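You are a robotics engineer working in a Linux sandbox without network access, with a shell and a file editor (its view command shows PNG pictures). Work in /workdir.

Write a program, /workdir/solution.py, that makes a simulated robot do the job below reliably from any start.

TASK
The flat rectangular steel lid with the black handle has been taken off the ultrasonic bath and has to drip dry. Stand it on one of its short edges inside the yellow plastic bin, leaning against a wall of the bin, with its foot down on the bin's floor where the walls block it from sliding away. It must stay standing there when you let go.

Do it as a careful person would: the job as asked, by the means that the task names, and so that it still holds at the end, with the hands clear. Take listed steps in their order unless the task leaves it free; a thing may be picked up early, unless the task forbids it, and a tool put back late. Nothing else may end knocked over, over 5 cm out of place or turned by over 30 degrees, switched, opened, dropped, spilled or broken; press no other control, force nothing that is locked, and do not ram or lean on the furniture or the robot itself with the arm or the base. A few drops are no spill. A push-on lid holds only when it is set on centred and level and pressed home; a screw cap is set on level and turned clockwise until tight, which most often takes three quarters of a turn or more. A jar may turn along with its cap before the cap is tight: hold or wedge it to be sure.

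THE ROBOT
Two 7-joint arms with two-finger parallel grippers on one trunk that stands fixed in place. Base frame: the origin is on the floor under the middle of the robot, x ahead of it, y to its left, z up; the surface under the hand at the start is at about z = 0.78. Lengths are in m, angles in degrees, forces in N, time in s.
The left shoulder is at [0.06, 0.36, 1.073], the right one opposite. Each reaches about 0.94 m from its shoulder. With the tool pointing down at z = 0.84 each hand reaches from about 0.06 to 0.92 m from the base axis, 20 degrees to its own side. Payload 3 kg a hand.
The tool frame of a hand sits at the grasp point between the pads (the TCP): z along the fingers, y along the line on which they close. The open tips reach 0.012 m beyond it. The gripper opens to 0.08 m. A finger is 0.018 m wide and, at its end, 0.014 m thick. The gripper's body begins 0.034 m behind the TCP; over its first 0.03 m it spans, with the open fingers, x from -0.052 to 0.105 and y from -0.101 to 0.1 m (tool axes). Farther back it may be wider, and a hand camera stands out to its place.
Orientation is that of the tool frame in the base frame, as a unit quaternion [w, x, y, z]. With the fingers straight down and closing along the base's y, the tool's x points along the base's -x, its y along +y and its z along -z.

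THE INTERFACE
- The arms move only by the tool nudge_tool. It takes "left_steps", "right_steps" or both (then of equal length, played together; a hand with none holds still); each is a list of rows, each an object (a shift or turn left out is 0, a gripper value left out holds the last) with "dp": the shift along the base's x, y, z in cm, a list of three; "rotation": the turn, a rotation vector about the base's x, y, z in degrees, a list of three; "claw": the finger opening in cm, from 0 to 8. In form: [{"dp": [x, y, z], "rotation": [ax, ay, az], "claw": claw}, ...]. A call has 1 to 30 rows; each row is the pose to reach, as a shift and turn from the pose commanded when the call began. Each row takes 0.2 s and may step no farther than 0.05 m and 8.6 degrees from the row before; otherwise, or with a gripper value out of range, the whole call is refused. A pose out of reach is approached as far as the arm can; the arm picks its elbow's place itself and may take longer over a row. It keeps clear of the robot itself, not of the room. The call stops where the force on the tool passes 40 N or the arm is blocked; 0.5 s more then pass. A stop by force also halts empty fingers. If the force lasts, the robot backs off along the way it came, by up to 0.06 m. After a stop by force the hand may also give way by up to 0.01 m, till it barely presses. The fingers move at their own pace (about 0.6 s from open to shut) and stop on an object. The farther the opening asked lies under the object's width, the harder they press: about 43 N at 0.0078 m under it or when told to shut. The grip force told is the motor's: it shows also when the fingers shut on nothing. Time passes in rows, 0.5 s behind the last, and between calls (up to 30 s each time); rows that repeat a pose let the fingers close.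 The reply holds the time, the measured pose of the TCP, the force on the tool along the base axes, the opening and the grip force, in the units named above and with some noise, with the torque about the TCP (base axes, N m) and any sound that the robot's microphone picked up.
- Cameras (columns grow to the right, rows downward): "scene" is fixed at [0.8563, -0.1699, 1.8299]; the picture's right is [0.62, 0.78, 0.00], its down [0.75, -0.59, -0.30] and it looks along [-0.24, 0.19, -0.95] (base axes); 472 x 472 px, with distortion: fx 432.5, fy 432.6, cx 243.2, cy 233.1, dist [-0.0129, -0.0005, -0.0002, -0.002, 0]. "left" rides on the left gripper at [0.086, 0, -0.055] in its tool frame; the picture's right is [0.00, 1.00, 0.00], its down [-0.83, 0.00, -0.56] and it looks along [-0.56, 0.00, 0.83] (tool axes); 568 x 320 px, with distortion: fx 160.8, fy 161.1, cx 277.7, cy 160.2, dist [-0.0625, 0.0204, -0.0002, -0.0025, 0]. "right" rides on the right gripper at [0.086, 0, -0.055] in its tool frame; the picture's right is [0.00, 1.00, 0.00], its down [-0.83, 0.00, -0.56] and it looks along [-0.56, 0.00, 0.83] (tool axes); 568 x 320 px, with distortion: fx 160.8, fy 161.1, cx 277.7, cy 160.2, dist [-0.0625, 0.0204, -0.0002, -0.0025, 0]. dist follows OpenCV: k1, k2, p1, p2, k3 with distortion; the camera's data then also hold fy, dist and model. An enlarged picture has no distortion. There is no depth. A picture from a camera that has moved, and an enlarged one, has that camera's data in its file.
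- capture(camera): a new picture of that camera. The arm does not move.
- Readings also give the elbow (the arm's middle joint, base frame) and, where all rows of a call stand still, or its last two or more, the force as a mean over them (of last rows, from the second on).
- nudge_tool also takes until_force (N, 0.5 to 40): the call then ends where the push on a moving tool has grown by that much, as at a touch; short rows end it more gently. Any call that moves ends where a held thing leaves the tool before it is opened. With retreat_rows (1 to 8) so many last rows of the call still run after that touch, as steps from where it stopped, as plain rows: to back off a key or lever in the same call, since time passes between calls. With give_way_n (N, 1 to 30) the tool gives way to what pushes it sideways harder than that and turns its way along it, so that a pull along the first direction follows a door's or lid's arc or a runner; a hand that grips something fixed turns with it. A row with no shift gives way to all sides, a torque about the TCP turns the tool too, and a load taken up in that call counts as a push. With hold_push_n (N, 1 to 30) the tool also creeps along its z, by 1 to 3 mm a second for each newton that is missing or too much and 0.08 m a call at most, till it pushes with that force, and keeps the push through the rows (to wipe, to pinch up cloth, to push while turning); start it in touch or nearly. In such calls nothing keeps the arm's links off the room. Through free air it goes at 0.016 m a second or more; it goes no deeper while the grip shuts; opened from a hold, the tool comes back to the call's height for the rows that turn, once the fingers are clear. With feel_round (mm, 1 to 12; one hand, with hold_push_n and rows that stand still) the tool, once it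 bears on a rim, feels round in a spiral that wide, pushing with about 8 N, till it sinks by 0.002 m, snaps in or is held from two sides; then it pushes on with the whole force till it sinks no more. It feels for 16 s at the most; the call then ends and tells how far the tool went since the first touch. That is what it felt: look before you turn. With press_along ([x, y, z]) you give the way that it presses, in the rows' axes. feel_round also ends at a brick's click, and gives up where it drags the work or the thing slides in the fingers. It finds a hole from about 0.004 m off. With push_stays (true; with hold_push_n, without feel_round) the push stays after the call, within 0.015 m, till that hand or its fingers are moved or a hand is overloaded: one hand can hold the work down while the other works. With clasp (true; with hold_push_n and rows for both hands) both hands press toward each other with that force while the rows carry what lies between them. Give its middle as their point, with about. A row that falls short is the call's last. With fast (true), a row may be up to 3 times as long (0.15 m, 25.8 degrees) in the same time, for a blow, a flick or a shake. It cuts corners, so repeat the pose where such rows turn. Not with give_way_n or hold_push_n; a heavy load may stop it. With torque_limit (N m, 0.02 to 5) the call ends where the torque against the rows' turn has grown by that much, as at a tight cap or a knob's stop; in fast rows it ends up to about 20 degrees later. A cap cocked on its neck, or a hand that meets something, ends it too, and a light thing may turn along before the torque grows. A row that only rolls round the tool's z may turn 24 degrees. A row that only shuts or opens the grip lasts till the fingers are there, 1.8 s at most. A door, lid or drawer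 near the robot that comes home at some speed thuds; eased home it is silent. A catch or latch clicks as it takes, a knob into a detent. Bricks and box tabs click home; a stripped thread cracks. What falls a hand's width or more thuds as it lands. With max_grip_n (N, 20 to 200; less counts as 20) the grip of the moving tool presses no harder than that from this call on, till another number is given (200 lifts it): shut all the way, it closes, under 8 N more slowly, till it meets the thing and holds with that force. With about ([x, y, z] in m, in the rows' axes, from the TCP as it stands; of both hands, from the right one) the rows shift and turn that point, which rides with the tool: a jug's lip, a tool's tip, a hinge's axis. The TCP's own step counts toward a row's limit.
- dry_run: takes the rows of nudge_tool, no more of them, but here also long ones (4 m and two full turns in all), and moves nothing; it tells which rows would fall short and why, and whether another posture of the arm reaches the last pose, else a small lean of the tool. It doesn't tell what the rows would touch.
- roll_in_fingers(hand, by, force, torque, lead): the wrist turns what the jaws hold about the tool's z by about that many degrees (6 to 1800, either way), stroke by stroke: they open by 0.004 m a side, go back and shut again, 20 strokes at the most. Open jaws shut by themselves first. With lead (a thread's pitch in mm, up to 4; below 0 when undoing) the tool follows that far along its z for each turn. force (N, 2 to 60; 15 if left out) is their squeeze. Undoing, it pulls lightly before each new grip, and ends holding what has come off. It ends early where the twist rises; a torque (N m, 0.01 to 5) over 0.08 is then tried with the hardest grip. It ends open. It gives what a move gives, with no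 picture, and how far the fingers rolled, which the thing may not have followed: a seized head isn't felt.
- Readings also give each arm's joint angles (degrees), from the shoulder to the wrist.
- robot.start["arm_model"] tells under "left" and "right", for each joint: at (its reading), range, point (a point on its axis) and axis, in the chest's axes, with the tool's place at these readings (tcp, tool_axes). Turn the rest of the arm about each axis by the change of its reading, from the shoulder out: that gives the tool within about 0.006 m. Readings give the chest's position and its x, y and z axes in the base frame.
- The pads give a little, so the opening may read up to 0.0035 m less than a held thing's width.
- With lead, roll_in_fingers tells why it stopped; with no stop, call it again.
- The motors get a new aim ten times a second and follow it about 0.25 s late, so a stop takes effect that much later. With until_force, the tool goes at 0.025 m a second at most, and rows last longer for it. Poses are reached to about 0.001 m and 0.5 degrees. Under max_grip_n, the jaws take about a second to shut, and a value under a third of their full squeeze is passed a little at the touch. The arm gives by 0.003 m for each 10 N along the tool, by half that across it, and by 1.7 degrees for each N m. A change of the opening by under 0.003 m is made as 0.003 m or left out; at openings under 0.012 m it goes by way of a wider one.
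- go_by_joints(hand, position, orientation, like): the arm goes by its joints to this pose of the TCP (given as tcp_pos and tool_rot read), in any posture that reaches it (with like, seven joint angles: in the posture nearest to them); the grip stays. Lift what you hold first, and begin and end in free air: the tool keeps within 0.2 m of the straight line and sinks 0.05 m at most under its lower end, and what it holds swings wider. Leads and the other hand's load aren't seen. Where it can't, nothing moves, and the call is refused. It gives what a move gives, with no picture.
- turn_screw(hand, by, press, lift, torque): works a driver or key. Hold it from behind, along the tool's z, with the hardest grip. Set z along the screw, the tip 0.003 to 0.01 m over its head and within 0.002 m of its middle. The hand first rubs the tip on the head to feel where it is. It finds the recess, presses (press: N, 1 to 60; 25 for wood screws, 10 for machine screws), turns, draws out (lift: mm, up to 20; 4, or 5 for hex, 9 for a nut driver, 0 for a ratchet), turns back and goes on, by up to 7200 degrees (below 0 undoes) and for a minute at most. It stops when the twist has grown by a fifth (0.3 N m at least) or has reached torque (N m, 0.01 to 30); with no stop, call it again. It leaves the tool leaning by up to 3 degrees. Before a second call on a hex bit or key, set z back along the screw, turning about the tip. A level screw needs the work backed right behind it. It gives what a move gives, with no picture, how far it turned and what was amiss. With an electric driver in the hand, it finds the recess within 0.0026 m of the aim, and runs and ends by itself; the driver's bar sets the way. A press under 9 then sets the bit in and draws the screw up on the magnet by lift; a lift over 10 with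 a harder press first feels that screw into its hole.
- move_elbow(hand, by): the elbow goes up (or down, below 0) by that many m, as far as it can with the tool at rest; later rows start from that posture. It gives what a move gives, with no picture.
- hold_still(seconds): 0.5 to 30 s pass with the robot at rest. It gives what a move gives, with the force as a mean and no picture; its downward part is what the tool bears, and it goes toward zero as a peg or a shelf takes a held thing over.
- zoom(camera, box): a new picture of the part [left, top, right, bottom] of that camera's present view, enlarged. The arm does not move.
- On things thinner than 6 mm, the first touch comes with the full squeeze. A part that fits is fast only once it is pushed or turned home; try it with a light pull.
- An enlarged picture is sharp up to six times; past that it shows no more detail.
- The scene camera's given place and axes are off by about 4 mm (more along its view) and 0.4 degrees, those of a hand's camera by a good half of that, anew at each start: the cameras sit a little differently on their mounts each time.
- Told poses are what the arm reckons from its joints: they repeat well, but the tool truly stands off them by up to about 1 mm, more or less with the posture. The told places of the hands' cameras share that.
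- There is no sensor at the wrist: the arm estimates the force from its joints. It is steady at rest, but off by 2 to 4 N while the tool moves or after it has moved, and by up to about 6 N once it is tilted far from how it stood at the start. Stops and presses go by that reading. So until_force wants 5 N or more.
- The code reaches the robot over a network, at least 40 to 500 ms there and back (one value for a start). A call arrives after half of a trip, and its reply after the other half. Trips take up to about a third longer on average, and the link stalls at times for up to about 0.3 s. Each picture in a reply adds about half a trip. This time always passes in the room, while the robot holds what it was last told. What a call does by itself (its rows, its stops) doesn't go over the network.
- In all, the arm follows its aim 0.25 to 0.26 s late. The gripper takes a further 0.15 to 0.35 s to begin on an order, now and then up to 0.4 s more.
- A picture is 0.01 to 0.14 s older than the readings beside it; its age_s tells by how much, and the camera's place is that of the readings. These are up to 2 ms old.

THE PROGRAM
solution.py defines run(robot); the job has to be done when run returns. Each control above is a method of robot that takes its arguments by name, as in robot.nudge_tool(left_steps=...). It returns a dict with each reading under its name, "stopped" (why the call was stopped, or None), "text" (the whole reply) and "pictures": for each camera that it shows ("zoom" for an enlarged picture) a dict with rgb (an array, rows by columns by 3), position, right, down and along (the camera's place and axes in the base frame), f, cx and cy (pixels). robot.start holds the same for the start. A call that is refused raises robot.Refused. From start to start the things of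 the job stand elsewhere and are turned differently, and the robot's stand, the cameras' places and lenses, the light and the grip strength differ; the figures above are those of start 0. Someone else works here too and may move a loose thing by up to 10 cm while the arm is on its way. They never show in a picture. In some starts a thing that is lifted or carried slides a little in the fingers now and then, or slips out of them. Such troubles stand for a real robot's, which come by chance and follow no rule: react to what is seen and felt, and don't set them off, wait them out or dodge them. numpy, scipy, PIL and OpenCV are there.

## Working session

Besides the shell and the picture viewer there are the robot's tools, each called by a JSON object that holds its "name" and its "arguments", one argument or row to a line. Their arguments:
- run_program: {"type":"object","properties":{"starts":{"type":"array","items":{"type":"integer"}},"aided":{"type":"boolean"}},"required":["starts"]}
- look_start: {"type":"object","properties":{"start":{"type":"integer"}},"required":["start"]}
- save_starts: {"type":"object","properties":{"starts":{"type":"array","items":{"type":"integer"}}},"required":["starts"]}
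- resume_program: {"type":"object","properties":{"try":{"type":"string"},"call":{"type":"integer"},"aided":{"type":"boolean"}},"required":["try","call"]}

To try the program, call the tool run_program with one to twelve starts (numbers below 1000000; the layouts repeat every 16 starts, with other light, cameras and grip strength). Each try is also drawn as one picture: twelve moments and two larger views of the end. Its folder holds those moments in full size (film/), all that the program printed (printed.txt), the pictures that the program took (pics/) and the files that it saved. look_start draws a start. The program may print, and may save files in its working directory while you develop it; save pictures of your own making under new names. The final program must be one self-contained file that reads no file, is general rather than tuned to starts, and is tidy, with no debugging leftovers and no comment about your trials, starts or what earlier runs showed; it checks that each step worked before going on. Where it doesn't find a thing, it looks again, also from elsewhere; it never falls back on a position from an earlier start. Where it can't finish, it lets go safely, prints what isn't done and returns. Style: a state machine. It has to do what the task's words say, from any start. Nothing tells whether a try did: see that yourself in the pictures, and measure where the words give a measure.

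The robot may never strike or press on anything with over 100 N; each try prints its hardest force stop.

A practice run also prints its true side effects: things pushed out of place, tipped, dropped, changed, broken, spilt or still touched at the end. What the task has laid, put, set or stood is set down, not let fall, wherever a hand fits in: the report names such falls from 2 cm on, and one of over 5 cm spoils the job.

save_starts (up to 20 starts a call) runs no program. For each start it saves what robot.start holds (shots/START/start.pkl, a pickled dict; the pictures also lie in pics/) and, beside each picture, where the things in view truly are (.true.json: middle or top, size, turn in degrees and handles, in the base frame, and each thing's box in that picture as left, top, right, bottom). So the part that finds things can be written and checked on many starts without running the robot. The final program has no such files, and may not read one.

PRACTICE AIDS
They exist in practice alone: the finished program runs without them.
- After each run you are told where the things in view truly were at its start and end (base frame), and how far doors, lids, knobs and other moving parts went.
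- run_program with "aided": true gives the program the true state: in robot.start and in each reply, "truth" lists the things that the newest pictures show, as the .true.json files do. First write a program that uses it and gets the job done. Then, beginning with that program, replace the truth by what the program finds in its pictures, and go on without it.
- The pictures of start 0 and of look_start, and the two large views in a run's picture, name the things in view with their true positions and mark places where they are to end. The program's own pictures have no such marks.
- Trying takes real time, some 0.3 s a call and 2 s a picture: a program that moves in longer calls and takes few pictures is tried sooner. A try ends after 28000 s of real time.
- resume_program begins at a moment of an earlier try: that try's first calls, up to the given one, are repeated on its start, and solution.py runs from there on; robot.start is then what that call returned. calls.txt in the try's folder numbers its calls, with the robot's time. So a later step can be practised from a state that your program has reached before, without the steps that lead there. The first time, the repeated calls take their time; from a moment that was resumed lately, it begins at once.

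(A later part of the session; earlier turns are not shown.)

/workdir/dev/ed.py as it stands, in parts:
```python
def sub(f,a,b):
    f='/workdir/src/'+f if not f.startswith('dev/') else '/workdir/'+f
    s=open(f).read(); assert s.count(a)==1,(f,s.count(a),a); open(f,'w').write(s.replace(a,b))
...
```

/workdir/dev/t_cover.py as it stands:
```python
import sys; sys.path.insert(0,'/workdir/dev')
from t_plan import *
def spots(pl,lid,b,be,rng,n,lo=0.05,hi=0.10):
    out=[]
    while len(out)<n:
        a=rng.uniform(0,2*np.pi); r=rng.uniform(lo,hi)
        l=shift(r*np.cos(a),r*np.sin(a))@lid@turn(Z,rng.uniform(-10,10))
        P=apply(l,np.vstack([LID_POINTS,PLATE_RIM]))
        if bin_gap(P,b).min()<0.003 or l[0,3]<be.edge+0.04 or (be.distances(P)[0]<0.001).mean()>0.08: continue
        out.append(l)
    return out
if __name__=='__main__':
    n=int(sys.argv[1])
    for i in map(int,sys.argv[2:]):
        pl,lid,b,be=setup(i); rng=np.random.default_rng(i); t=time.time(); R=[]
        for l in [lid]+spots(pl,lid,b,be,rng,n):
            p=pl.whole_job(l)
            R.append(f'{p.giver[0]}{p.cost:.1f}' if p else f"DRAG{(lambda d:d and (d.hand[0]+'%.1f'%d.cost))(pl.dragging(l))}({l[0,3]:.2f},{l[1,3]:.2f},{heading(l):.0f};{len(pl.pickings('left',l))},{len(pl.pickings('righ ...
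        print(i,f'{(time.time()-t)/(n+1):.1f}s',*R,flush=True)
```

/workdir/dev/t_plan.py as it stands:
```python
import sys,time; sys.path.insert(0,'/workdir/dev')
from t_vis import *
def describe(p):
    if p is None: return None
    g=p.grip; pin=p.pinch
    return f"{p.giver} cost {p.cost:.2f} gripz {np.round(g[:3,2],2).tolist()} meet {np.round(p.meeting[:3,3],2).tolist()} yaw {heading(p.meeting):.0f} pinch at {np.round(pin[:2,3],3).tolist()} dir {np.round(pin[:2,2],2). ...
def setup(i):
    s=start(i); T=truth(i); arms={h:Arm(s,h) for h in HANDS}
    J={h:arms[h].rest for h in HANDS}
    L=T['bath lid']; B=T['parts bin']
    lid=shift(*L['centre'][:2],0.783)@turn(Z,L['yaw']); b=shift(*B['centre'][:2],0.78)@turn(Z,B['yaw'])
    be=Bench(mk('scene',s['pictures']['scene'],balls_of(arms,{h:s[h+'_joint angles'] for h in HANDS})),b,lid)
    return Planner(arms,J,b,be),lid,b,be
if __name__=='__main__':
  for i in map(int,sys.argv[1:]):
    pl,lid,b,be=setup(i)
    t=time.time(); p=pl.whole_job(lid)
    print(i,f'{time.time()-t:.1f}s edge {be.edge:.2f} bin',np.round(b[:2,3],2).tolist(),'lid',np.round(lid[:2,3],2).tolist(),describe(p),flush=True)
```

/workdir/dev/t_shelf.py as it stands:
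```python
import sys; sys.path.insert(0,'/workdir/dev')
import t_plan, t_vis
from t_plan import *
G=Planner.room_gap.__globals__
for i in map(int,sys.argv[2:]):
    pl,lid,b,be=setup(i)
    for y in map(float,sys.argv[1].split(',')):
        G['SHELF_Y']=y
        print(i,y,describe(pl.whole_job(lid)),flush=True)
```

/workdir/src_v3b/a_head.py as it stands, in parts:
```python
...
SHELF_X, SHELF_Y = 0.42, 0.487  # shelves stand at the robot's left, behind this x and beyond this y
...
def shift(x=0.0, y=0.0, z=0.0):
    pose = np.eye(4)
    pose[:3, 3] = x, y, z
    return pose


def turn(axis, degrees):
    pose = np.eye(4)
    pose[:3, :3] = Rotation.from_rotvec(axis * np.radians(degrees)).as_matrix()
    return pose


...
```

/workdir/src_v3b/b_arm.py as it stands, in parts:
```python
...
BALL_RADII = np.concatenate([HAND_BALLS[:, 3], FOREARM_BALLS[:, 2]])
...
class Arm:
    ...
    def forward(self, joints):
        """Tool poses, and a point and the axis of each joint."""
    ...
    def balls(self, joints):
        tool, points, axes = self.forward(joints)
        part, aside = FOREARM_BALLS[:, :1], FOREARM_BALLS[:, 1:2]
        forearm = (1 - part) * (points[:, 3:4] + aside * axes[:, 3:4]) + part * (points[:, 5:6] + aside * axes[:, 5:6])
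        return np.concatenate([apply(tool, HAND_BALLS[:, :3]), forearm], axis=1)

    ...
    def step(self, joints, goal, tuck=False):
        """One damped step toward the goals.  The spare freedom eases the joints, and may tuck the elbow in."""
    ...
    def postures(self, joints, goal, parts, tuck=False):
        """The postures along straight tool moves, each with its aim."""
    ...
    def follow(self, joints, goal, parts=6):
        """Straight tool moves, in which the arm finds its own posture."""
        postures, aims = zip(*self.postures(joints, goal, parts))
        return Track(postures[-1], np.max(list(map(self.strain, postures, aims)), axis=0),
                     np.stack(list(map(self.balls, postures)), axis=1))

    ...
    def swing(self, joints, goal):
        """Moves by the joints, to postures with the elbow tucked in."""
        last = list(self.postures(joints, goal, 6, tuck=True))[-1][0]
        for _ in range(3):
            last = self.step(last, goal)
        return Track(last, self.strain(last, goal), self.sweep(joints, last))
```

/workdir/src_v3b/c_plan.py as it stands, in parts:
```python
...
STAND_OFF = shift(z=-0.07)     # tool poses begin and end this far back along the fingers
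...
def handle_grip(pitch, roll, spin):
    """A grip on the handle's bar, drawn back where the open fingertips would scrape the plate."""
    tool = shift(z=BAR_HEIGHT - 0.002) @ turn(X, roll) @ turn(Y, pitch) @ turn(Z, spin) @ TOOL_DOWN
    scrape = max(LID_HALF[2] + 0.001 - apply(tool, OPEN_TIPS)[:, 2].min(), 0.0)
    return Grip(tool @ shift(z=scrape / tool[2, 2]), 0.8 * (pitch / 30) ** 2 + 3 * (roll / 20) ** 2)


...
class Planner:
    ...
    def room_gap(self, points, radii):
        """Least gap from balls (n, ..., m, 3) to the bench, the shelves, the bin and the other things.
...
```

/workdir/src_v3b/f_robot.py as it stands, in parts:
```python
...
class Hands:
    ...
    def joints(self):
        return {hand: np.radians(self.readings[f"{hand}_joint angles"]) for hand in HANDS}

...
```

{"name": "run_program", "arguments": {
  "starts": [2000,2001,2002,2003,2004,2005,2006,2007,2008,2009,2010,2011]
}}

```text
start 2000: the program ran to its end; ended at 94 s after 70 calls; force stops 0; side effects: none; picture: runs/031_start2000/film.png
truly, at the start (base frame, m): bath lid middle [0.763, 0.251, 0.796], turned -154.0 degrees; parts bin middle [0.744, -0.153, 0.842], turned 51.0 degrees; valve spring middle [0.722, -0.35, 0.805], turned -90.0 degrees; valve spring middle [0.722, -0.392, 0.805], turned -50.0 degrees; engine valve middle [0.78, -0.35, 0.835], turned -90.0 degrees; valve spring middle [0.722, -0.434, 0.805], turned -10.0 degrees; engine valve middle [0.78, -0.392, 0.835], turned -90.0 degrees; engine valve middle [0.78, -0.434, 0.835], turned -90.0 degrees; valve spring middle [0.722, -0.476, 0.805], turned 30.0 degrees; long steel tray middle [0.75, -0.45, 0.791], turned -90.0 degrees; engine valve middle [0.78, -0.476, 0.835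], turned -90.0 degrees
truly, at the end (base frame, m): bath lid middle [0.706, -0.126, 0.915], turned -82.0 degrees; parts bin middle [0.74, -0.149, 0.842], turned 53.0 degrees; valve spring middle [0.722, -0.35, 0.805], turned -90.0 degrees; valve spring middle [0.722, -0.392, 0.805], turned -50.0 degrees; valve spring middle [0.722, -0.434, 0.805], turned -10.0 degrees
truly, parts that move: tester probe slides from 0 (shut) to 110 (open) mm: 0 at the start, 0 to 0 on the way, 0 at the end; air valve lever turns from 0 (shut) to 90 (open) degrees: 0 at the start, 0 to 0 on the way, 0 at the end; rinse water lever turns from 0 (shut) to 80 (open) degrees: 0 at the start, 0 to 0 on the way, 0 at the end; measure button slides from 0 (shut) to 4 (open) mm: -0 at the start, -0 to -0 on the way, -0 at the end; blow-off hood turns from 0 (shut) to 105 (open) degrees: -0 at the start, -0 to -0 on the way, -0 at the end; air pressure selector turns from -45 (shut) to 45 (open) degrees: 45 at the start, 45 to 45 on the way, 45 at the end
Done: the lid leans in the bin, 12 degrees from upright.

start 2001: the program ran to its end; ended at 130 s after 70 calls; force stops 0; side effects: none; picture: runs/031_start2001/film.png
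truly, at the start (base frame, m): bath lid middle [0.829, 0.206, 0.796], turned 113.0 degrees; parts bin middle [0.854, -0.134, 0.842], turned 45.0 degrees; valve spring middle [0.722, -0.416, 0.805], turned -90.0 degrees; engine valve middle [0.78, -0.416, 0.835], turned -90.0 degrees
truly, at the end (base frame, m): bath lid middle [0.821, -0.102, 0.915], turned 91.0 degrees; parts bin middle [0.852, -0.129, 0.842], turned 46.0 degrees; valve spring middle [0.722, -0.416, 0.805], turned -90.0 degrees
truly, parts that move: measure button slides from 0 (shut) to 4 (open) mm: -0 at the start, -0 to -0 on the way, -0 at the end; air valve lever turns from 0 (shut) to 90 (open) degrees: 0 at the start, 0 to 0 on the way, 0 at the end; tester probe slides from 0 (shut) to 110 (open) mm: 0 at the start, 0 to 0 on the way, 0 at the end; air pressure selector turns from -45 (shut) to 45 (open) degrees: 45 at the start, 45 to 45 on the way, 45 at the end; blow-off hood turns from 0 (shut) to 105 (open) degrees: -0 at the start, -0 to -0 on the way, -0 at the end; blow-off stop button slides from 0 (shut) to 4 (open) mm: -0 at the start, -0 to -0 on the way, -0 at the end; blow-off start button slides from 0 (shut) to 4 (open) mm: -0 at the start, -0 to -0 on the way, -0 at the end
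Done: the lid leans in the bin, 11 degrees from upright.

start 2002: the program ran to its end; ended at 153 s after 90 calls; force stops 0; side effects: none; picture: runs/031_start2002/film.png
truly, at the start (base frame, m): bath lid middle [0.895, 0.192, 0.796], turned -6.0 degrees; parts bin middle [0.854, -0.095, 0.842], turned 76.0 degrees; valve spring middle [0.67, -0.33, 0.805], turned -90.0 degrees; engine valve middle [0.728, -0.33, 0.835], turned -90.0 degrees; valve spring middle [0.67, -0.372, 0.805], turned -50.0 degrees; engine valve middle [0.728, -0.372, 0.835], turned -90.0 degrees; valve spring middle [0.67, -0.414, 0.805], turned -10.0 degrees; engine valve middle [0.728, -0.414, 0.835], turned -90.0 degrees; valve spring middle [0.67, -0.456, 0.805], turned 30.0 degrees; engine valve middle [0.728, -0.456, 0.835], turned -90.0 degrees; long steel tray middle [0.698, -0.43, 0.791], turned -90.0 degrees
truly, at the end (base frame, m): bath lid middle [0.9, -0.106, 0.915], turned -58.0 degrees; parts bin middle [0.862, -0.102, 0.842], turned 78.0 degrees; valve spring middle [0.67, -0.33, 0.805], turned -90.0 degrees; valve spring middle [0.67, -0.372, 0.805], turned -50.0 degrees; valve spring middle [0.67, -0.414, 0.805], turned -10.0 degrees; engine valve middle [0.728, -0.33, 0.835], turned -90.0 degrees; engine valve middle [0.728, -0.372, 0.835], turned -90.0 degrees; valve spring middle [0.67, -0.456, 0.805], turned 30.0 degrees; engine valve middle [0.728, -0.414, 0.835], turned -90.0 degrees
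truly, parts that move: air valve lever turns from 0 (shut) to 90 (open) degrees: 0 at the start, 0 to 0 on the way, 0 at the end; tester probe slides from 0 (shut) to 110 (open) mm: 0 at the start, 0 to 0 on the way, 0 at the end; air pressure selector turns from -45 (shut) to 45 (open) degrees: 45 at the start, 45 to 45 on the way, 45 at the end; measure button slides from 0 (shut) to 4 (open) mm: -0 at the start, -0 to -0 on the way, -0 at the end; blow-off hood turns from 0 (shut) to 105 (open) degrees: -0 at the start, -0 to -0 on the way, -0 at the end; blow-off stop button slides from 0 (shut) to 4 (open) mm: -0 at the start, -0 to -0 on the way, -0 at the end; blow-off start button slides from 0 (shut) to 4 (open) mm: -0 at the start, -0 to -0 on the way, -0 at the end
Setback in grasp: the lid is no longer where it lay
Done: the lid leans in the bin, 10 degrees from upright.

start 2003: the program ran to its end; ended at 59 s after 52 calls; force stops 0; side effects: none; picture: runs/031_start2003/film.png
truly, at the start (base frame, m): bath lid middle [0.741, 0.333, 0.796], turned -6.0 degrees; parts bin middle [0.82, -0.016, 0.842], turned 140.0 degrees; valve spring middle [0.722, -0.22, 0.805], turned -90.0 degrees; engine valve middle [0.78, -0.22, 0.835], turned -90.0 degrees; valve spring middle [0.722, -0.262, 0.805], turned -50.0 degrees; engine valve middle [0.78, -0.262, 0.835], turned -90.0 degrees; valve spring middle [0.722, -0.304, 0.805], turned -10.0 degrees; engine valve middle [0.78, -0.304, 0.835], turned -90.0 degrees
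truly, at the end (base frame, m): bath lid middle [0.752, 0.388, 0.796], turned -4.0 degrees; parts bin middle [0.82, -0.016, 0.842], turned 140.0 degrees; valve spring middle [0.722, -0.262, 0.805], turned -50.0 degrees; valve spring middle [0.722, -0.304, 0.805], turned -10.0 degrees; valve spring middle [0.722, -0.22, 0.805], turned -90.0 degrees; valve spring middle [0.722, -0.346, 0.805], turned 30.0 degrees
truly, parts that move: tester probe slides from 0 (shut) to 110 (open) mm: 0 at the start, 0 to 0 on the way, 0 at the end; air valve lever turns from 0 (shut) to 90 (open) degrees: 0 at the start, 0 to 0 on the way, 0 at the end
Setback in grasp: the lid is no longer where it lay
Setback in fetch: the arms cannot get the lid from where it lies
Setback in fetch: the arms cannot get the lid from where it lies
Setback in fetch: the arms cannot get the lid from where it lies
Setback in fetch: the arms cannot get the lid from where it lies
Setback in fetch: the arms cannot get the lid from where it lies
Not done: the lid does not stand in the bin.

start 2004: the program ran to its end; ended at 102 s after 70 calls; force stops 0; side effects: none; picture: runs/031_start2004/film.png
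truly, at the start (base frame, m): bath lid middle [0.742, 0.259, 0.796], turned -96.0 degrees; parts bin middle [0.808, -0.105, 0.842], turned -111.0 degrees
truly, at the end (base frame, m): bath lid middle [0.851, -0.126, 0.915], turned -158.0 degrees; parts bin middle [0.815, -0.108, 0.842], turned -113.0 degrees; valve spring middle [0.722, -0.282, 0.805], turned -90.0 degrees; valve spring middle [0.722, -0.324, 0.805], turned -50.0 degrees; valve spring middle [0.722, -0.366, 0.805], turned -10.0 degrees; valve spring middle [0.722, -0.408, 0.805], turned 30.0 degrees
truly, parts that move: tester probe slides from 0 (shut) to 110 (open) mm: 0 at the start, 0 to 0 on the way, 0 at the end; air valve lever turns from 0 (shut) to 90 (open) degrees: 0 at the start, 0 to 0 on the way, 0 at the end; measure button slides from 0 (shut) to 4 (open) mm: -0 at the start, -0 to -0 on the way, -0 at the end; blow-off hood turns from 0 (shut) to 105 (open) degrees: -0 at the start, -0 to -0 on the way, -0 at the end; air pressure selector turns from -45 (shut) to 45 (open) degrees: 45 at the start, 45 to 45 on the way, 45 at the end; blow-off stop button slides from 0 (shut) to 4 (open) mm: -0 at the start, -0 to -0 on the way, -0 at the end; blow-off start button slides from 0 (shut) to 4 (open) mm: -0 at the start, -0 to -0 on the way, -0 at the end
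Done: the lid leans in the bin, 12 degrees from upright.

start 2005: the program ran to its end; ended at 97 s after 70 calls; force stops 0; side effects: none; picture: runs/031_start2005/film.png
truly, at the start (base frame, m): bath lid middle [0.766, 0.263, 0.796], turned -26.0 degrees; parts bin middle [0.865, -0.022, 0.842], turned 106.0 degrees; valve spring middle [0.722, -0.279, 0.805], turned -90.0 degrees; valve spring middle [0.722, -0.321, 0.805], turned -50.0 degrees; engine valve middle [0.78, -0.279, 0.835], turned -90.0 degrees; engine valve middle [0.78, -0.321, 0.835], turned -90.0 degrees; valve spring middle [0.722, -0.363, 0.805], turned -10.0 degrees; lab beaker middle [0.78, 0.47, 0.827], turned -90.0 degrees; engine valve middle [0.78, -0.363, 0.835], turned -90.0 degrees; valve spring middle [0.722, -0.405, 0.805], turned 30.0 degrees
truly, at the end (base frame, m): bath lid middle [0.906, -0.006, 0.915], turned -121.0 degrees; parts bin middle [0.867, -0.012, 0.842], turned 103.0 degrees; valve spring middle [0.722, -0.279, 0.805], turned -90.0 degrees; valve spring middle [0.722, -0.321, 0.805], turned -50.0 degrees; valve spring middle [0.722, -0.363, 0.805], turned -10.0 degrees; valve spring middle [0.722, -0.405, 0.805], turned 30.0 degrees
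truly, parts that move: measure button slides from 0 (shut) to 4 (open) mm: -0 at the start, -0 to -0 on the way, -0 at the end; tester probe slides from 0 (shut) to 110 (open) mm: 0 at the start, 0 to 0 on the way, 0 at the end; air valve lever turns from 0 (shut) to 90 (open) degrees: 0 at the start, 0 to 0 on the way, 0 at the end; rinse water lever turns from 0 (shut) to 80 (open) degrees: 0 at the start, 0 to 0 on the way, 0 at the end; blow-off hood turns from 0 (shut) to 105 (open) degrees: -0 at the start, -0 to -0 on the way, -0 at the end; air pressure selector turns from -45 (shut) to 45 (open) degrees: 45 at the start, 45 to 45 on the way, 45 at the end
Done: the lid leans in the bin, 12 degrees from upright.

start 2006: the program ran to its end; ended at 97 s after 70 calls; force stops 0; side effects: none; picture: runs/031_start2006/film.png
truly, at the start (base frame, m): bath lid middle [0.707, 0.297, 0.796], turned -3.0 degrees; parts bin middle [0.732, 0.05, 0.842], turned 107.0 degrees; lab beaker middle [0.73, 0.52, 0.827], turned -90.0 degrees; valve spring middle [0.672, -0.227, 0.805], turned -90.0 degrees
truly, at the end (base frame, m): bath lid middle [0.778, 0.064, 0.915], turned -122.0 degrees; parts bin middle [0.739, 0.058, 0.842], turned 103.0 degrees; valve spring middle [0.672, -0.269, 0.805], turned -50.0 degrees; valve spring middle [0.672, -0.311, 0.805], turned -10.0 degrees; valve spring middle [0.672, -0.227, 0.805], turned -90.0 degrees; valve spring middle [0.672, -0.353, 0.805], turned 30.0 degrees; engine valve middle [0.73, -0.269, 0.835], turned -90.0 degrees; engine valve middle [0.73, -0.311, 0.835], turned -90.0 degrees; engine valve middle [0.73, -0.227, 0.835], turned -90.0 degrees; engine valve middle [0.73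, -0.353, 0.835], turned -90.0 degrees; long steel tray middle [0.7, -0.327, 0.791], turned -90.0 degrees
truly, parts that move: measure button slides from 0 (shut) to 4 (open) mm: -0 at the start, -0 to -0 on the way, -0 at the end; tester probe slides from 0 (shut) to 110 (open) mm: 0 at the start, 0 to 0 on the way, 0 at the end; air valve lever turns from 0 (shut) to 90 (open) degrees: 0 at the start, 0 to 0 on the way, 0 at the end; air pressure selector turns from -45 (shut) to 45 (open) degrees: 45 at the start, 45 to 45 on the way, 45 at the end; blow-off hood turns from 0 (shut) to 105 (open) degrees: -0 at the start, -0 to -0 on the way, -0 at the end
Done: the lid leans in the bin, 12 degrees from upright.

start 2007: the program ran to its end; ended at 158 s after 93 calls; force stops 0; side effects: none; picture: runs/031_start2007/film.png
truly, at the start (base frame, m): bath lid middle [0.874, 0.094, 0.796], turned 10.0 degrees; parts bin middle [0.802, -0.139, 0.842], turned 92.0 degrees; valve spring middle [0.684, -0.38, 0.805], turned -90.0 degrees; engine valve middle [0.742, -0.38, 0.835], turned -90.0 degrees; valve spring middle [0.684, -0.422, 0.805], turned -50.0 degrees; engine valve middle [0.742, -0.422, 0.835], turned -90.0 degrees; valve spring middle [0.684, -0.464, 0.805], turned -10.0 degrees; engine valve middle [0.742, -0.464, 0.835], turned -90.0 degrees
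truly, at the end (base frame, m): bath lid middle [0.849, -0.139, 0.915], turned 45.0 degrees; parts bin middle [0.812, -0.135, 0.842], turned 89.0 degrees; valve spring middle [0.684, -0.38, 0.805], turned -90.0 degrees; valve spring middle [0.684, -0.422, 0.805], turned -50.0 degrees; engine valve middle [0.742, -0.38, 0.835], turned -90.0 degrees; valve spring middle [0.684, -0.464, 0.805], turned -10.0 degrees
truly, parts that move: measure button slides from 0 (shut) to 4 (open) mm: -0 at the start, -0 to -0 on the way, -0 at the end; air valve lever turns from 0 (shut) to 90 (open) degrees: 0 at the start, 0 to 0 on the way, 0 at the end; air pressure selector turns from -45 (shut) to 45 (open) degrees: 45 at the start, 45 to 45 on the way, 45 at the end; tester probe slides from 0 (shut) to 110 (open) mm: 0 at the start, 0 to 0 on the way, 0 at the end; blow-off hood turns from 0 (shut) to 105 (open) degrees: -0 at the start, -0 to -0 on the way, -0 at the end; blow-off stop button slides from 0 (shut) to 4 (open) mm: -0 at the start, -0 to -0 on the way, -0 at the end; blow-off start button slides from 0 (shut) to 4 (open) mm: -0 at the start, -0 to -0 on the way, -0 at the end
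Setback in lift: the left hand did not arrive: stopped in row 9 (left hand): the held thing left the tool; the commanded pose is now the measured one
Done: the lid leans in the bin, 13 degrees from upright.

start 2008: the program ran to its end; ended at 96 s after 70 calls; force stops 0; side effects: none; picture: runs/031_start2008/film.png
truly, at the start (base frame, m): bath lid middle [0.723, 0.248, 0.796], turned -68.0 degrees; parts bin middle [0.825, -0.113, 0.842], turned -10.0 degrees; valve spring middle [0.722, -0.286, 0.805], turned -90.0 degrees; valve spring middle [0.722, -0.328, 0.805], turned -50.0 degrees; valve spring middle [0.722, -0.37, 0.805], turned -10.0 degrees; engine valve middle [0.78, -0.286, 0.835], turned -90.0 degrees; engine valve middle [0.78, -0.328, 0.835], turned -90.0 degrees
truly, at the end (base frame, m): bath lid middle [0.814, -0.159, 0.915], turned 123.0 degrees; parts bin middle [0.825, -0.12, 0.842], turned -12.0 degrees; valve spring middle [0.722, -0.286, 0.805], turned -90.0 degrees; valve spring middle [0.722, -0.328, 0.805], turned -50.0 degrees; valve spring middle [0.722, -0.37, 0.805], turned -10.0 degrees; valve spring middle [0.722, -0.412, 0.805], turned 30.0 degrees
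truly, parts that move: measure button slides from 0 (shut) to 4 (open) mm: -0 at the start, -0 to -0 on the way, -0 at the end; tester probe slides from 0 (shut) to 110 (open) mm: 0 at the start, 0 to 0 on the way, 0 at the end; air valve lever turns from 0 (shut) to 90 (open) degrees: 0 at the start, 0 to 0 on the way, 0 at the end; blow-off hood turns from 0 (shut) to 105 (open) degrees: -0 at the start, -0 to -0 on the way, -0 at the end; air pressure selector turns from -45 (shut) to 45 (open) degrees: 45 at the start, 45 to 45 on the way, 45 at the end; blow-off stop button slides from 0 (shut) to 4 (open) mm: -0 at the start, -0 to -0 on the way, -0 at the end
Done: the lid leans in the bin, 11 degrees from upright.

start 2009: the program ran to its end; ended at 127 s after 70 calls; force stops 0; side effects: none; picture: runs/031_start2009/film.png
truly, at the start (base frame, m): bath lid middle [0.677, 0.088, 0.796], turned -4.0 degrees; parts bin middle [0.755, -0.162, 0.842], turned 171.0 degrees; valve spring middle [0.672, -0.349, 0.805], turned -90.0 degrees; engine valve middle [0.73, -0.349, 0.835], turned -90.0 degrees; tester probe middle [0.977, 0.33, 1.089], slid to 0.0 (shut 0.0, open 0.11); valve spring middle [0.672, -0.391, 0.805], turned -50.0 degrees; engine valve middle [0.73, -0.391, 0.835], turned -90.0 degrees; valve spring middle [0.672, -0.433, 0.805], turned -10.0 degrees; engine valve middle [0.73, -0.433, 0.835], turned -90.0 degrees; valve spring middle [0.672, -0.475, 0.805], turned 30.0 degrees; engine valve middle [0.73, -0.475, 0.835], turned -90.0 degrees; long steel tray middle [0.7, -0.449, 0.791], turned -90.0 degrees
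truly, at the end (base frame, m): bath lid middle [0.761, -0.118, 0.915], turned 37.0 degrees; parts bin middle [0.761, -0.155, 0.842], turned 173.0 degrees; valve spring middle [0.672, -0.349, 0.805], turned -90.0 degrees; valve spring middle [0.672, -0.391, 0.805], turned -50.0 degrees; valve spring middle [0.672, -0.433, 0.805], turned -10.0 degrees; engine valve middle [0.73, -0.349, 0.835], turned -90.0 degrees; engine valve middle [0.73, -0.391, 0.835], turned -90.0 degrees; valve spring middle [0.672, -0.475, 0.805], turned 30.0 degrees; engine valve middle [0.73, -0.433, 0.835], turned -90.0 degrees
truly, parts that move: tester probe slides from 0 (shut) to 110 (open) mm: 0 at the start, 0 to 0 on the way, 0 at the end; air pressure selector turns from -45 (shut) to 45 (open) degrees: 45 at the start, 45 to 45 on the way, 45 at the end; air valve lever turns from 0 (shut) to 90 (open) degrees: 0 at the start, 0 to 0 on the way, 0 at the end; measure button slides from 0 (shut) to 4 (open) mm: -0 at the start, -0 to -0 on the way, -0 at the end; blow-off hood turns from 0 (shut) to 105 (open) degrees: -0 at the start, -0 to -0 on the way, -0 at the end; blow-off stop button slides from 0 (shut) to 4 (open) mm: -0 at the start, -0 to -0 on the way, -0 at the end; blow-off start button slides from 0 (shut) to 4 (open) mm: -0 at the start, -0 to -0 on the way, -0 at the end
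Done: the lid leans in the bin, 12 degrees from upright.

start 2010: the program ran to its end; ended at 107 s after 70 calls; force stops 0; side effects: none; picture: runs/031_start2010/film.png
truly, at the start (base frame, m): bath lid middle [0.881, 0.151, 0.796], turned -53.0 degrees; parts bin middle [0.775, -0.167, 0.842], turned 175.0 degrees
truly, at the end (base frame, m): bath lid middle [0.775, -0.119, 0.916], turned -138.0 degrees; parts bin middle [0.775, -0.161, 0.842], turned 176.0 degrees
truly, parts that move: air valve lever turns from 0 (shut) to 90 (open) degrees: 0 at the start, 0 to 0 on the way, 0 at the end; tester probe slides from 0 (shut) to 110 (open) mm: 0 at the start, 0 to 0 on the way, 0 at the end; air pressure selector turns from -45 (shut) to 45 (open) degrees: 45 at the start, 45 to 45 on the way, 45 at the end; measure button slides from 0 (shut) to 4 (open) mm: -0 at the start, -0 to -0 on the way, -0 at the end; blow-off hood turns from 0 (shut) to 105 (open) degrees: -0 at the start, -0 to -0 on the way, -0 at the end; blow-off stop button slides from 0 (shut) to 4 (open) mm: -0 at the start, -0 to -0 on the way, -0 at the end
Done: the lid leans in the bin, 11 degrees from upright.

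start 2011: the program ran to its end; ended at 85 s after 70 calls; force stops 0; side effects: none; picture: runs/031_start2011/film.png
truly, at the start (base frame, m): bath lid middle [0.803, 0.274, 0.796], turned -60.0 degrees; parts bin middle [0.924, -0.033, 0.842], turned -132.0 degrees; valve spring middle [0.772, -0.279, 0.805], turned -90.0 degrees; valve spring middle [0.772, -0.321, 0.805], turned -50.0 degrees; engine valve middle [0.83, -0.279, 0.835], turned -90.0 degrees
truly, at the end (base frame, m): bath lid middle [0.88, -0.002, 0.915], turned -86.0 degrees; parts bin middle [0.912, -0.026, 0.842], turned -131.0 degrees
truly, parts that move: measure button slides from 0 (shut) to 4 (open) mm: -0 at the start, -0 to -0 on the way, -0 at the end; tester probe slides from 0 (shut) to 110 (open) mm: 0 at the start, 0 to 0 on the way, 0 at the end; air valve lever turns from 0 (shut) to 90 (open) degrees: 0 at the start, 0 to 0 on the way, 0 at the end; blow-off hood turns from 0 (shut) to 105 (open) degrees: -0 at the start, -0 to -0 on the way, -0 at the end; air pressure selector turns from -45 (shut) to 45 (open) degrees: 45 at the start, 45 to 45 on the way, 45 at the end
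Done: the lid leans in the bin, 12 degrees from upright.
```

View /workdir/runs/031_start2003/film.png

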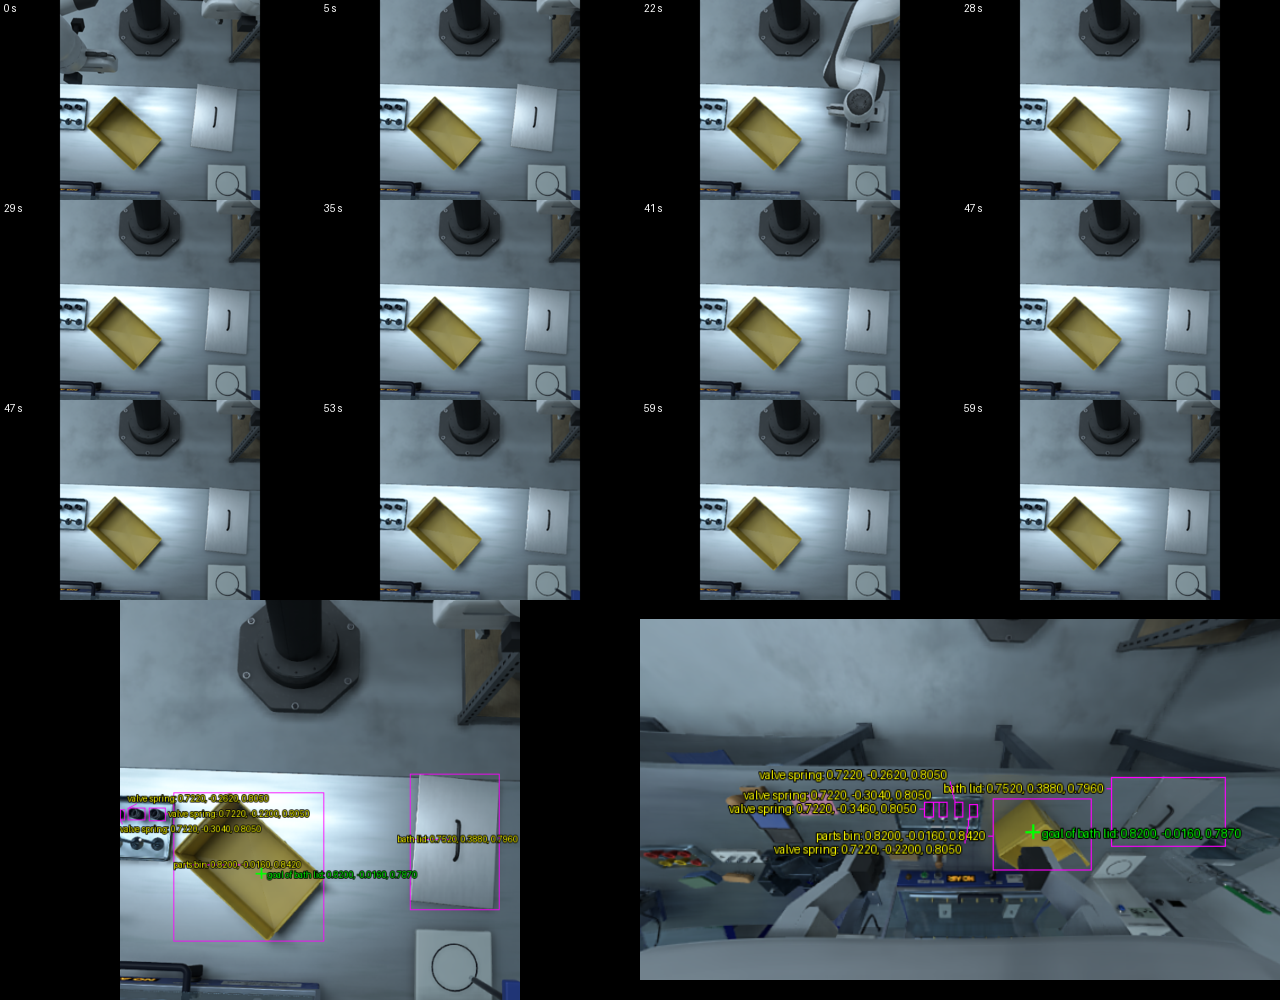

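```bash
cd /workdir && export OMP_NUM_THREADS=1; (timeout 570 python dev/t_cover.py 14 3 12 > /tmp/a.txt &  timeout 570 python dev/t_cover.py 14 6 11 > /tmp/b.txt; wait); cat /tmp/a.txt /tmp/b.txt
```

```text
3 4.7s l6.0 l8.3 l4.8 l5.5 DRAGNone(0.79,0.38,-6;0,0) l7.4 l5.6 l4.3 l7.3 l5.1 l4.6 l7.6 l5.4 l10.4 DRAGNone(0.76,0.42,-3;0,0)
12 5.7s l4.5 DRAGNone(0.74,0.39,-3;0,0) l10.4 l5.0 l5.3 l6.5 l9.3 l9.6 l8.5 l8.8 l8.6 DRAGl3.0(0.81,0.26,9;0,0) l10.7 l5.2 l9.3
6 8.7s l4.4 l4.3 l7.6 l3.9 l4.4 l5.4 l6.7 l3.5 l4.2 l3.8 l3.8 l6.7 l7.2 l3.5 l6.5
11 1.6s l5.0 l8.7 l7.8 l7.9 l3.9 l4.0 l7.9 l5.2 l4.2 l4.1 l6.1 l5.4 l4.1 DRAGl2.6(0.86,0.36,-61;0,0) l4.2
```

```bash
cd /workdir && cat > dev/t_far.py <<'E'
import sys; sys.path.insert(0,'/workdir/dev')
from t_plan import *
pl,lid,b,be=setup(3); arm=pl.arms['left']
print(np.degrees(arm.low),np.degrees(arm.high)); print(arm.points,arm.axes)
lid=shift(0.752,0.388,0.783)@turn(Z,-4)
for g in [(0,0,0),(0,0,180),(12,0,0),(-12,0,0),(0,20,0),(0,-20,0),(-12,20,0),(-12,-20,0),(-24,20,0),(-24,-20,0)]:
    t=(lid@handle_grip(*g).tool)[None]
    c=arm.swing(arm.rest,t@STAND_OFF); tr=arm.follow(c.joints,t,3); up=arm.follow(tr.joints,shift(z=.145)@t,3)
    print(g,np.round(t[0,:3,2],2).tolist())
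    for n,k in (('come',c),('in',tr),('up',up)):
        B=k.balls[0]; sh=np.hypot(np.maximum(B[...,0]-SHELF_X,0),np.maximum(SHELF_Y-B[...,1],0))-BALL_RADII
        print('   ',n,np.degrees(k.joints[0]).round(),'cost %.2f'%k.cost[0],'elbow',arm.forward(k.joints)[1][0,3].round(3).tolist(),'shelf %.3f'%sh.min(),np.unravel_index(sh.argmin(),sh.shape)[1],'room %.3f'%pl.room_gap(k.balls,BALL_RADII)[0])
E
python dev/t_far.py
```

```text
[-164.  -99. -164.    6. -164.  -33. -209.] [164.  99. 164. 174. 164. 179. 119.]
[[0.1 0.4 1.1]
 [0.1 0.4 1.1]
 [0.  0.4 1.4]
 [0.1 0.4 1.4]
 [0.5 0.3 1.4]
 [0.5 0.3 1.4]
 [0.6 0.3 1.3]] [[ 0.   0.  -1. ]
 [ 0.   1.   0. ]
 [ 0.1 -0.  -1. ]
 [ 0.1  1.   0. ]
 [-1.   0.1  0.2]
 [ 0.1  1.  -0. ]
 [ 0.   0.   1. ]]
(0, 0, 0) [0.0, -0.0, -1.0]
    come [-2. 38. -1. 93.  1. 49. -7.] cost 0.00 elbow [0.32, 0.369, 1.271] shelf -0.010 11 room -0.021
    in [-2. 45. -1. 92.  1. 43. -7.] cost 0.00 elbow [0.342, 0.369, 1.237] shelf -0.000 11 room -0.001
    up [-2. 32. -1. 91.  0. 57. -7.] cost 0.00 elbow [0.298, 0.368, 1.297] shelf 0.000 11 room 0.000
(0, 0, 180) [-0.0, 0.0, -1.0]
    come [ 26.  44. -34.  92.  29.  53. 119.] cost inf elbow [0.321, 0.286, 1.254] shelf 0.000 11 room 0.001
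    in [ 44.  70. -63.  87.  67.  65. 119.] cost inf elbow [0.336, 0.199, 1.143] shelf 0.123 11 room 0.057
    up [ 50.  76. -87.  86.  75.  88. 119.] cost inf elbow [0.321, 0.178, 1.148] shelf 0.164 14 room 0.106
(12, 0, 0) [-0.21, 0.01, -0.98]
    come [ 4. 49. -9. 72.  6. 71. -9.] cost 0.00 elbow [0.352, 0.351, 1.219] shelf -0.011 11 room -0.021
    in [ 4. 52. -8. 77.  6. 63. -9.] cost 0.00 elbow [0.36, 0.35, 1.203] shelf 0.019 11 room 0.037
    up [ 5. 41. -9. 75.  5. 77. -9.] cost 0.00 elbow [0.328, 0.351, 1.26] shelf 0.018 11 room 0.036
(-12, 0, 0) [0.21, -0.01, -0.98]
    come [-11.  32.   8. 108.  -6.  29.  -3.] cost 0.00 elbow [0.296, 0.392, 1.296] shelf -0.023 11 room -0.046
    in [ -9.  42.   7. 102.  -7.  24.  -2.] cost 0.00 elbow [0.331, 0.394, 1.252] shelf -0.025 11 room -0.050
    up [-11.  27.  10. 103.  -5.  38.  -4.] cost 0.00 elbow [0.275, 0.389, 1.317] shelf -0.024 11 room -0.047
(0, 20, 0) [0.02, 0.34, -0.94]
    come [  5.  38.  -2.  93. -25.  51.  16.] cost 0.00 elbow [0.32, 0.339, 1.269] shelf 0.001 11 room 0.002
    in [  4.  45.  -3.  92. -26.  45.  16.] cost 0.00 elbow [0.342, 0.346, 1.237] shelf 0.023 11 room 0.031
    up [  3.  32.  -1.  92. -23.  58.  11.] cost 0.00 elbow [0.297, 0.349, 1.298] shelf 0.020 11 room 0.040
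(0, -20, 0) [-0.02, -0.34, -0.94]
    come [ -6.  42.  -3.  87.  25.  59. -27.] cost 0.00 elbow [0.329, 0.394, 1.255] shelf -0.027 11 room -0.054
    in [ -5.  47.  -1.  87.  27.  52. -28.] cost 0.00 elbow [0.347, 0.388, 1.227] shelf -0.022 11 room -0.045
    up [ -5.  34.  -3.  87.  24.  65. -23.] cost 0.00 elbow [0.306, 0.384, 1.287] shelf -0.016 11 room -0.033
(-12, 20, 0) [0.23, 0.32, -0.92]
    come [ -3.  32.   5. 107. -40.  34.  27.] cost 0.00 elbow [0.298, 0.364, 1.297] shelf -0.004 11 room -0.008
    in [ -3.  42.   2. 101. -43.  30.  29.] cost 0.00 elbow [0.332, 0.371, 1.254] shelf -0.002 11 room -0.003
    up [ -7.  27.   8. 103. -35.  42.  19.] cost 0.00 elbow [0.275, 0.373, 1.319] shelf -0.004 11 room -0.009
(-12, -20, 0) [0.18, -0.35, -0.92]
    come [-15.  34.   8. 102.  28.  39. -32.] cost 0.00 elbow [0.301, 0.413, 1.287] shelf -0.043 11 room -0.086
    in [-13.  43.   9.  99.  29.  34. -32.] cost 0.00 elbow [0.331, 0.41, 1.248] shelf -0.042 11 room -0.085
    up [-12.  28.   7. 100.  26.  46. -25.] cost 0.00 elbow [0.279, 0.398, 1.312] shelf -0.036 11 room -0.072
(-24, 20, 0) [0.43, 0.28, -0.86]
    come [ -7.  29.   5. 114. -64.  20.  47.] cost 0.00 elbow [0.286, 0.38, 1.308] shelf -0.012 11 room -0.024
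    in [ -6.  41.   2. 105. -67.  17.  49.] cost 0.00 elbow [0.327, 0.386, 1.259] shelf -0.017 11 room -0.034
    up [-14.  24.  13. 111. -50.  27.  30.] cost 0.00 elbow [0.262, 0.391, 1.328] shelf -0.023 11 room -0.045
(-24, -20, 0) [0.38, -0.34, -0.86]
    come [-27.  32.  23. 114.  37.  20. -42.] cost 0.00 elbow [0.281, 0.438, 1.3] shelf -0.058 11 room -0.116
    in [-23.  43.  22. 106.  35.  15. -42.] cost 0.00 elbow [0.322, 0.438, 1.252] shelf -0.058 11 room -0.116
    up [-21.  25.  18. 109.  32.  29. -32.] cost 0.00 elbow [0.262, 0.411, 1.325] shelf -0.058 11 room -0.116
```

```bash
cd /workdir && cat > dev/t_far2.py <<'E'
import sys; sys.path.insert(0,'/workdir/dev')
from t_plan import *
pl,lid,b,be=setup(3); arm=pl.arms['left']
for xy in [(0.752,0.388),(0.76,0.43),(0.85,0.36),(0.70,0.30),(0.88,0.15)]:
  lid=shift(*xy,0.783)@turn(Z,-4)
  for g in [(0,0,0),(24,0,0)]:
    t=(lid@handle_grip(*g).tool)[None]@STAND_OFF
    q=list(arm.postures(arm.rest,t,6,True))[-1][0]; out=[]
    for k in range(25):
        if k%4==0: out.append('%.3f'%arm.forward(q)[1][0,3,1])
        q=arm.step(q,t,True)
    print(xy,g,out,np.degrees(q[0]).round())
E
python dev/t_far2.py
```

```text
(0.752, 0.388) (0, 0, 0) ['0.369', '0.333', '0.301', '0.287', '0.282', '0.281', '0.280'] [ 27.  45. -36.  91.  31.  54. -24.]
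(0.752, 0.388) (24, 0, 0) ['0.366', '0.366', '0.366', '0.365', '0.365', '0.365', '0.365'] [  2.  74. -12.  27.   9. 103.  -8.]
(0.76, 0.43) (0, 0, 0) ['0.379', '0.344', '0.309', '0.290', '0.284', '0.281', '0.281'] [ 27.  50. -43.  88.  38.  58. -30.]
(0.76, 0.43) (24, 0, 0) ['0.379', '0.378', '0.377', '0.377', '0.377', '0.377', '0.376'] [ -2.  79. -11.  17.   7. 107. -10.]
(0.85, 0.36) (0, 0, 0) ['0.347', '0.334', '0.322', '0.313', '0.307', '0.302', '0.299'] [ 22.  70. -49.  50.  47.  75. -19.]
(0.85, 0.36) (24, 0, 0) ['0.355', '0.355', '0.355', '0.355', '0.355', '0.355', '0.356'] [ 1. 69. -0. 36. -1. 96. -4.]
(0.7, 0.3) (0, 0, 0) ['0.362', '0.330', '0.302', '0.288', '0.283', '0.281', '0.280'] [ 28.  33. -24. 106.  18.  45. -10.]
(0.7, 0.3) (24, 0, 0) ['0.318', '0.298', '0.289', '0.284', '0.282', '0.281', '0.281'] [ 22.  55. -28.  67.  21.  88.  -9.]
(0.88, 0.15) (0, 0, 0) ['0.277', '0.277', '0.277', '0.278', '0.278', '0.278', '0.278'] [13. 69.  2. 38. -2. 72. 11.]
(0.88, 0.15) (24, 0, 0) ['0.299', '0.297', '0.295', '0.294', '0.293', '0.292', '0.292'] [12. 76.  5. 24. -1. 97. 10.]
```

```bash
cd /workdir && python - <<'E'
import sys; sys.path.insert(0,'dev')
from ed import *
sub('b_arm.py','''        for _ in range(3):
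            last = self.step(last, goal)
''','''        for tuck in [True] * 10 + [False] * 3:
            last = self.step(last, goal, tuck)
''')
E
export OMP_NUM_THREADS=1; (python dev/t_shelf.py 0.487 0 1 2 3 4 5 6 7 > /tmp/a.txt &  python dev/t_shelf.py 0.487 8 9 10 11 12 13 14 15 > /tmp/b.txt; wait); cat /tmp/a.txt /tmp/b.txt;  (timeout 570 python dev/t_cover.py 14 3 12 > /tmp/a.txt &  timeout 570 python dev/t_cover.py 14 6 11 > /tmp/b.txt; wait); cat /tmp/a.txt /tmp/b.txt
```

```text
0 0.487 left cost 1.65 gripz [-0.21, 0.0, -0.98] meet [0.77, 0.15, 0.99] yaw -100 pinch at [0.112, 0.0] dir [-1.0, 0.0]
1 0.487 left cost 2.75 gripz [0.0, 0.17, -0.98] meet [0.71, 0.1, 0.99] yaw -140 pinch at [0.112, 0.0] dir [-0.91, 0.41]
2 0.487 left cost 5.17 gripz [-0.41, 0.0, -0.91] meet [0.7, 0.15, 0.99] yaw -160 pinch at [0.112, 0.065] dir [-0.5, -0.87]
3 0.487 left cost 4.07 gripz [0.21, 0.0, -0.98] meet [0.7, 0.26, 0.99] yaw -40 pinch at [0.112, -0.065] dir [-0.71, 0.71]
4 0.487 left cost 2.11 gripz [0.0, 0.0, -1.0] meet [0.7, 0.21, 0.99] yaw -120 pinch at [0.112, 0.0] dir [-0.91, 0.41]
5 0.487 left cost 3.84 gripz [0.21, 0.0, -0.98] meet [0.7, 0.26, 0.99] yaw -40 pinch at [0.112, -0.065] dir [-0.71, 0.71]
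6 0.487 left cost 2.67 gripz [-0.0, 0.0, -1.0] meet [0.66, 0.26, 0.99] yaw -140 pinch at [0.112, 0.0] dir [-0.91, 0.41]
7 0.487 left cost 3.12 gripz [-0.41, 0.16, -0.9] meet [0.78, 0.15, 0.99] yaw -100 pinch at [0.112, 0.0] dir [-0.98, 0.21]
8 0.487 left cost 3.37 gripz [0.0, 0.0, -1.0] meet [0.71, 0.21, 0.99] yaw -120 pinch at [0.112, 0.0] dir [-0.98, -0.21]
9 0.487 left cost 1.53 gripz [0.0, 0.0, -1.0] meet [0.65, 0.15, 0.99] yaw -60 pinch at [0.112, 0.0] dir [-0.98, 0.21]
10 0.487 left cost 3.67 gripz [0.56, 0.0, -0.83] meet [0.76, 0.15, 0.99] yaw -80 pinch at [0.112, 0.0] dir [-0.98, 0.21]
11 0.487 left cost 4.81 gripz [0.0, 0.17, -0.98] meet [0.76, 0.26, 0.99] yaw -60 pinch at [0.112, -0.065] dir [-0.71, 0.71]
12 0.487 left cost 2.74 gripz [-0.21, 0.0, -0.98] meet [0.71, 0.26, 0.99] yaw -140 pinch at [0.112, 0.0] dir [-0.91, 0.41]
13 0.487 left cost 3.24 gripz [-0.0, 0.17, -0.98] meet [0.75, 0.15, 0.99] yaw -120 pinch at [0.112, 0.0] dir [-0.91, 0.41]
14 0.487 left cost 2.10 gripz [-0.21, 0.0, -0.98] meet [0.71, 0.26, 0.99] yaw -80 pinch at [0.112, 0.0] dir [-0.91, 0.41]
15 0.487 left cost 4.47 gripz [-0.41, 0.0, -0.91] meet [0.76, 0.26, 0.99] yaw -160 pinch at [0.112, 0.065] dir [-0.26, -0.97]
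3 5.6s l4.1 l4.8 l3.7 l3.9 l5.3 l4.1 l4.4 l3.6 l4.5 l4.1 l3.7 l4.4 l4.2 l5.3 l7.6
12 6.9s l2.7 l4.7 l4.4 l2.4 l4.3 l2.5 l3.3 l5.1 l3.4 l3.9 l3.1 l7.3 l4.4 l3.6 l4.3
6 9.0s l2.7 l2.3 l3.3 l2.6 l3.2 l4.7 l3.3 l2.8 l2.3 l3.6 l3.0 l2.8 l4.4 l2.8 l3.4
11 1.6s l4.8 l7.7 l6.1 l6.2 l3.7 l3.9 l7.5 l4.7 l4.0 l3.9 l5.4 l4.7 l3.9 DRAGl1.4(0.86,0.36,-61;0,0) l4.1
```

```bash
cd /workdir && export OMP_NUM_THREADS=1; (python dev/t_cover.py 24 0 1 2 3 4 5 6 7 > /tmp/a.txt &  python dev/t_cover.py 24 8 9 10 11 12 13 14 15 > /tmp/b.txt; wait); cat /tmp/a.txt /tmp/b.txt
```

```text
Still running in the background as job /tmp/bash_jobs.1000/2c53fdc030ae (pid 7580).
```

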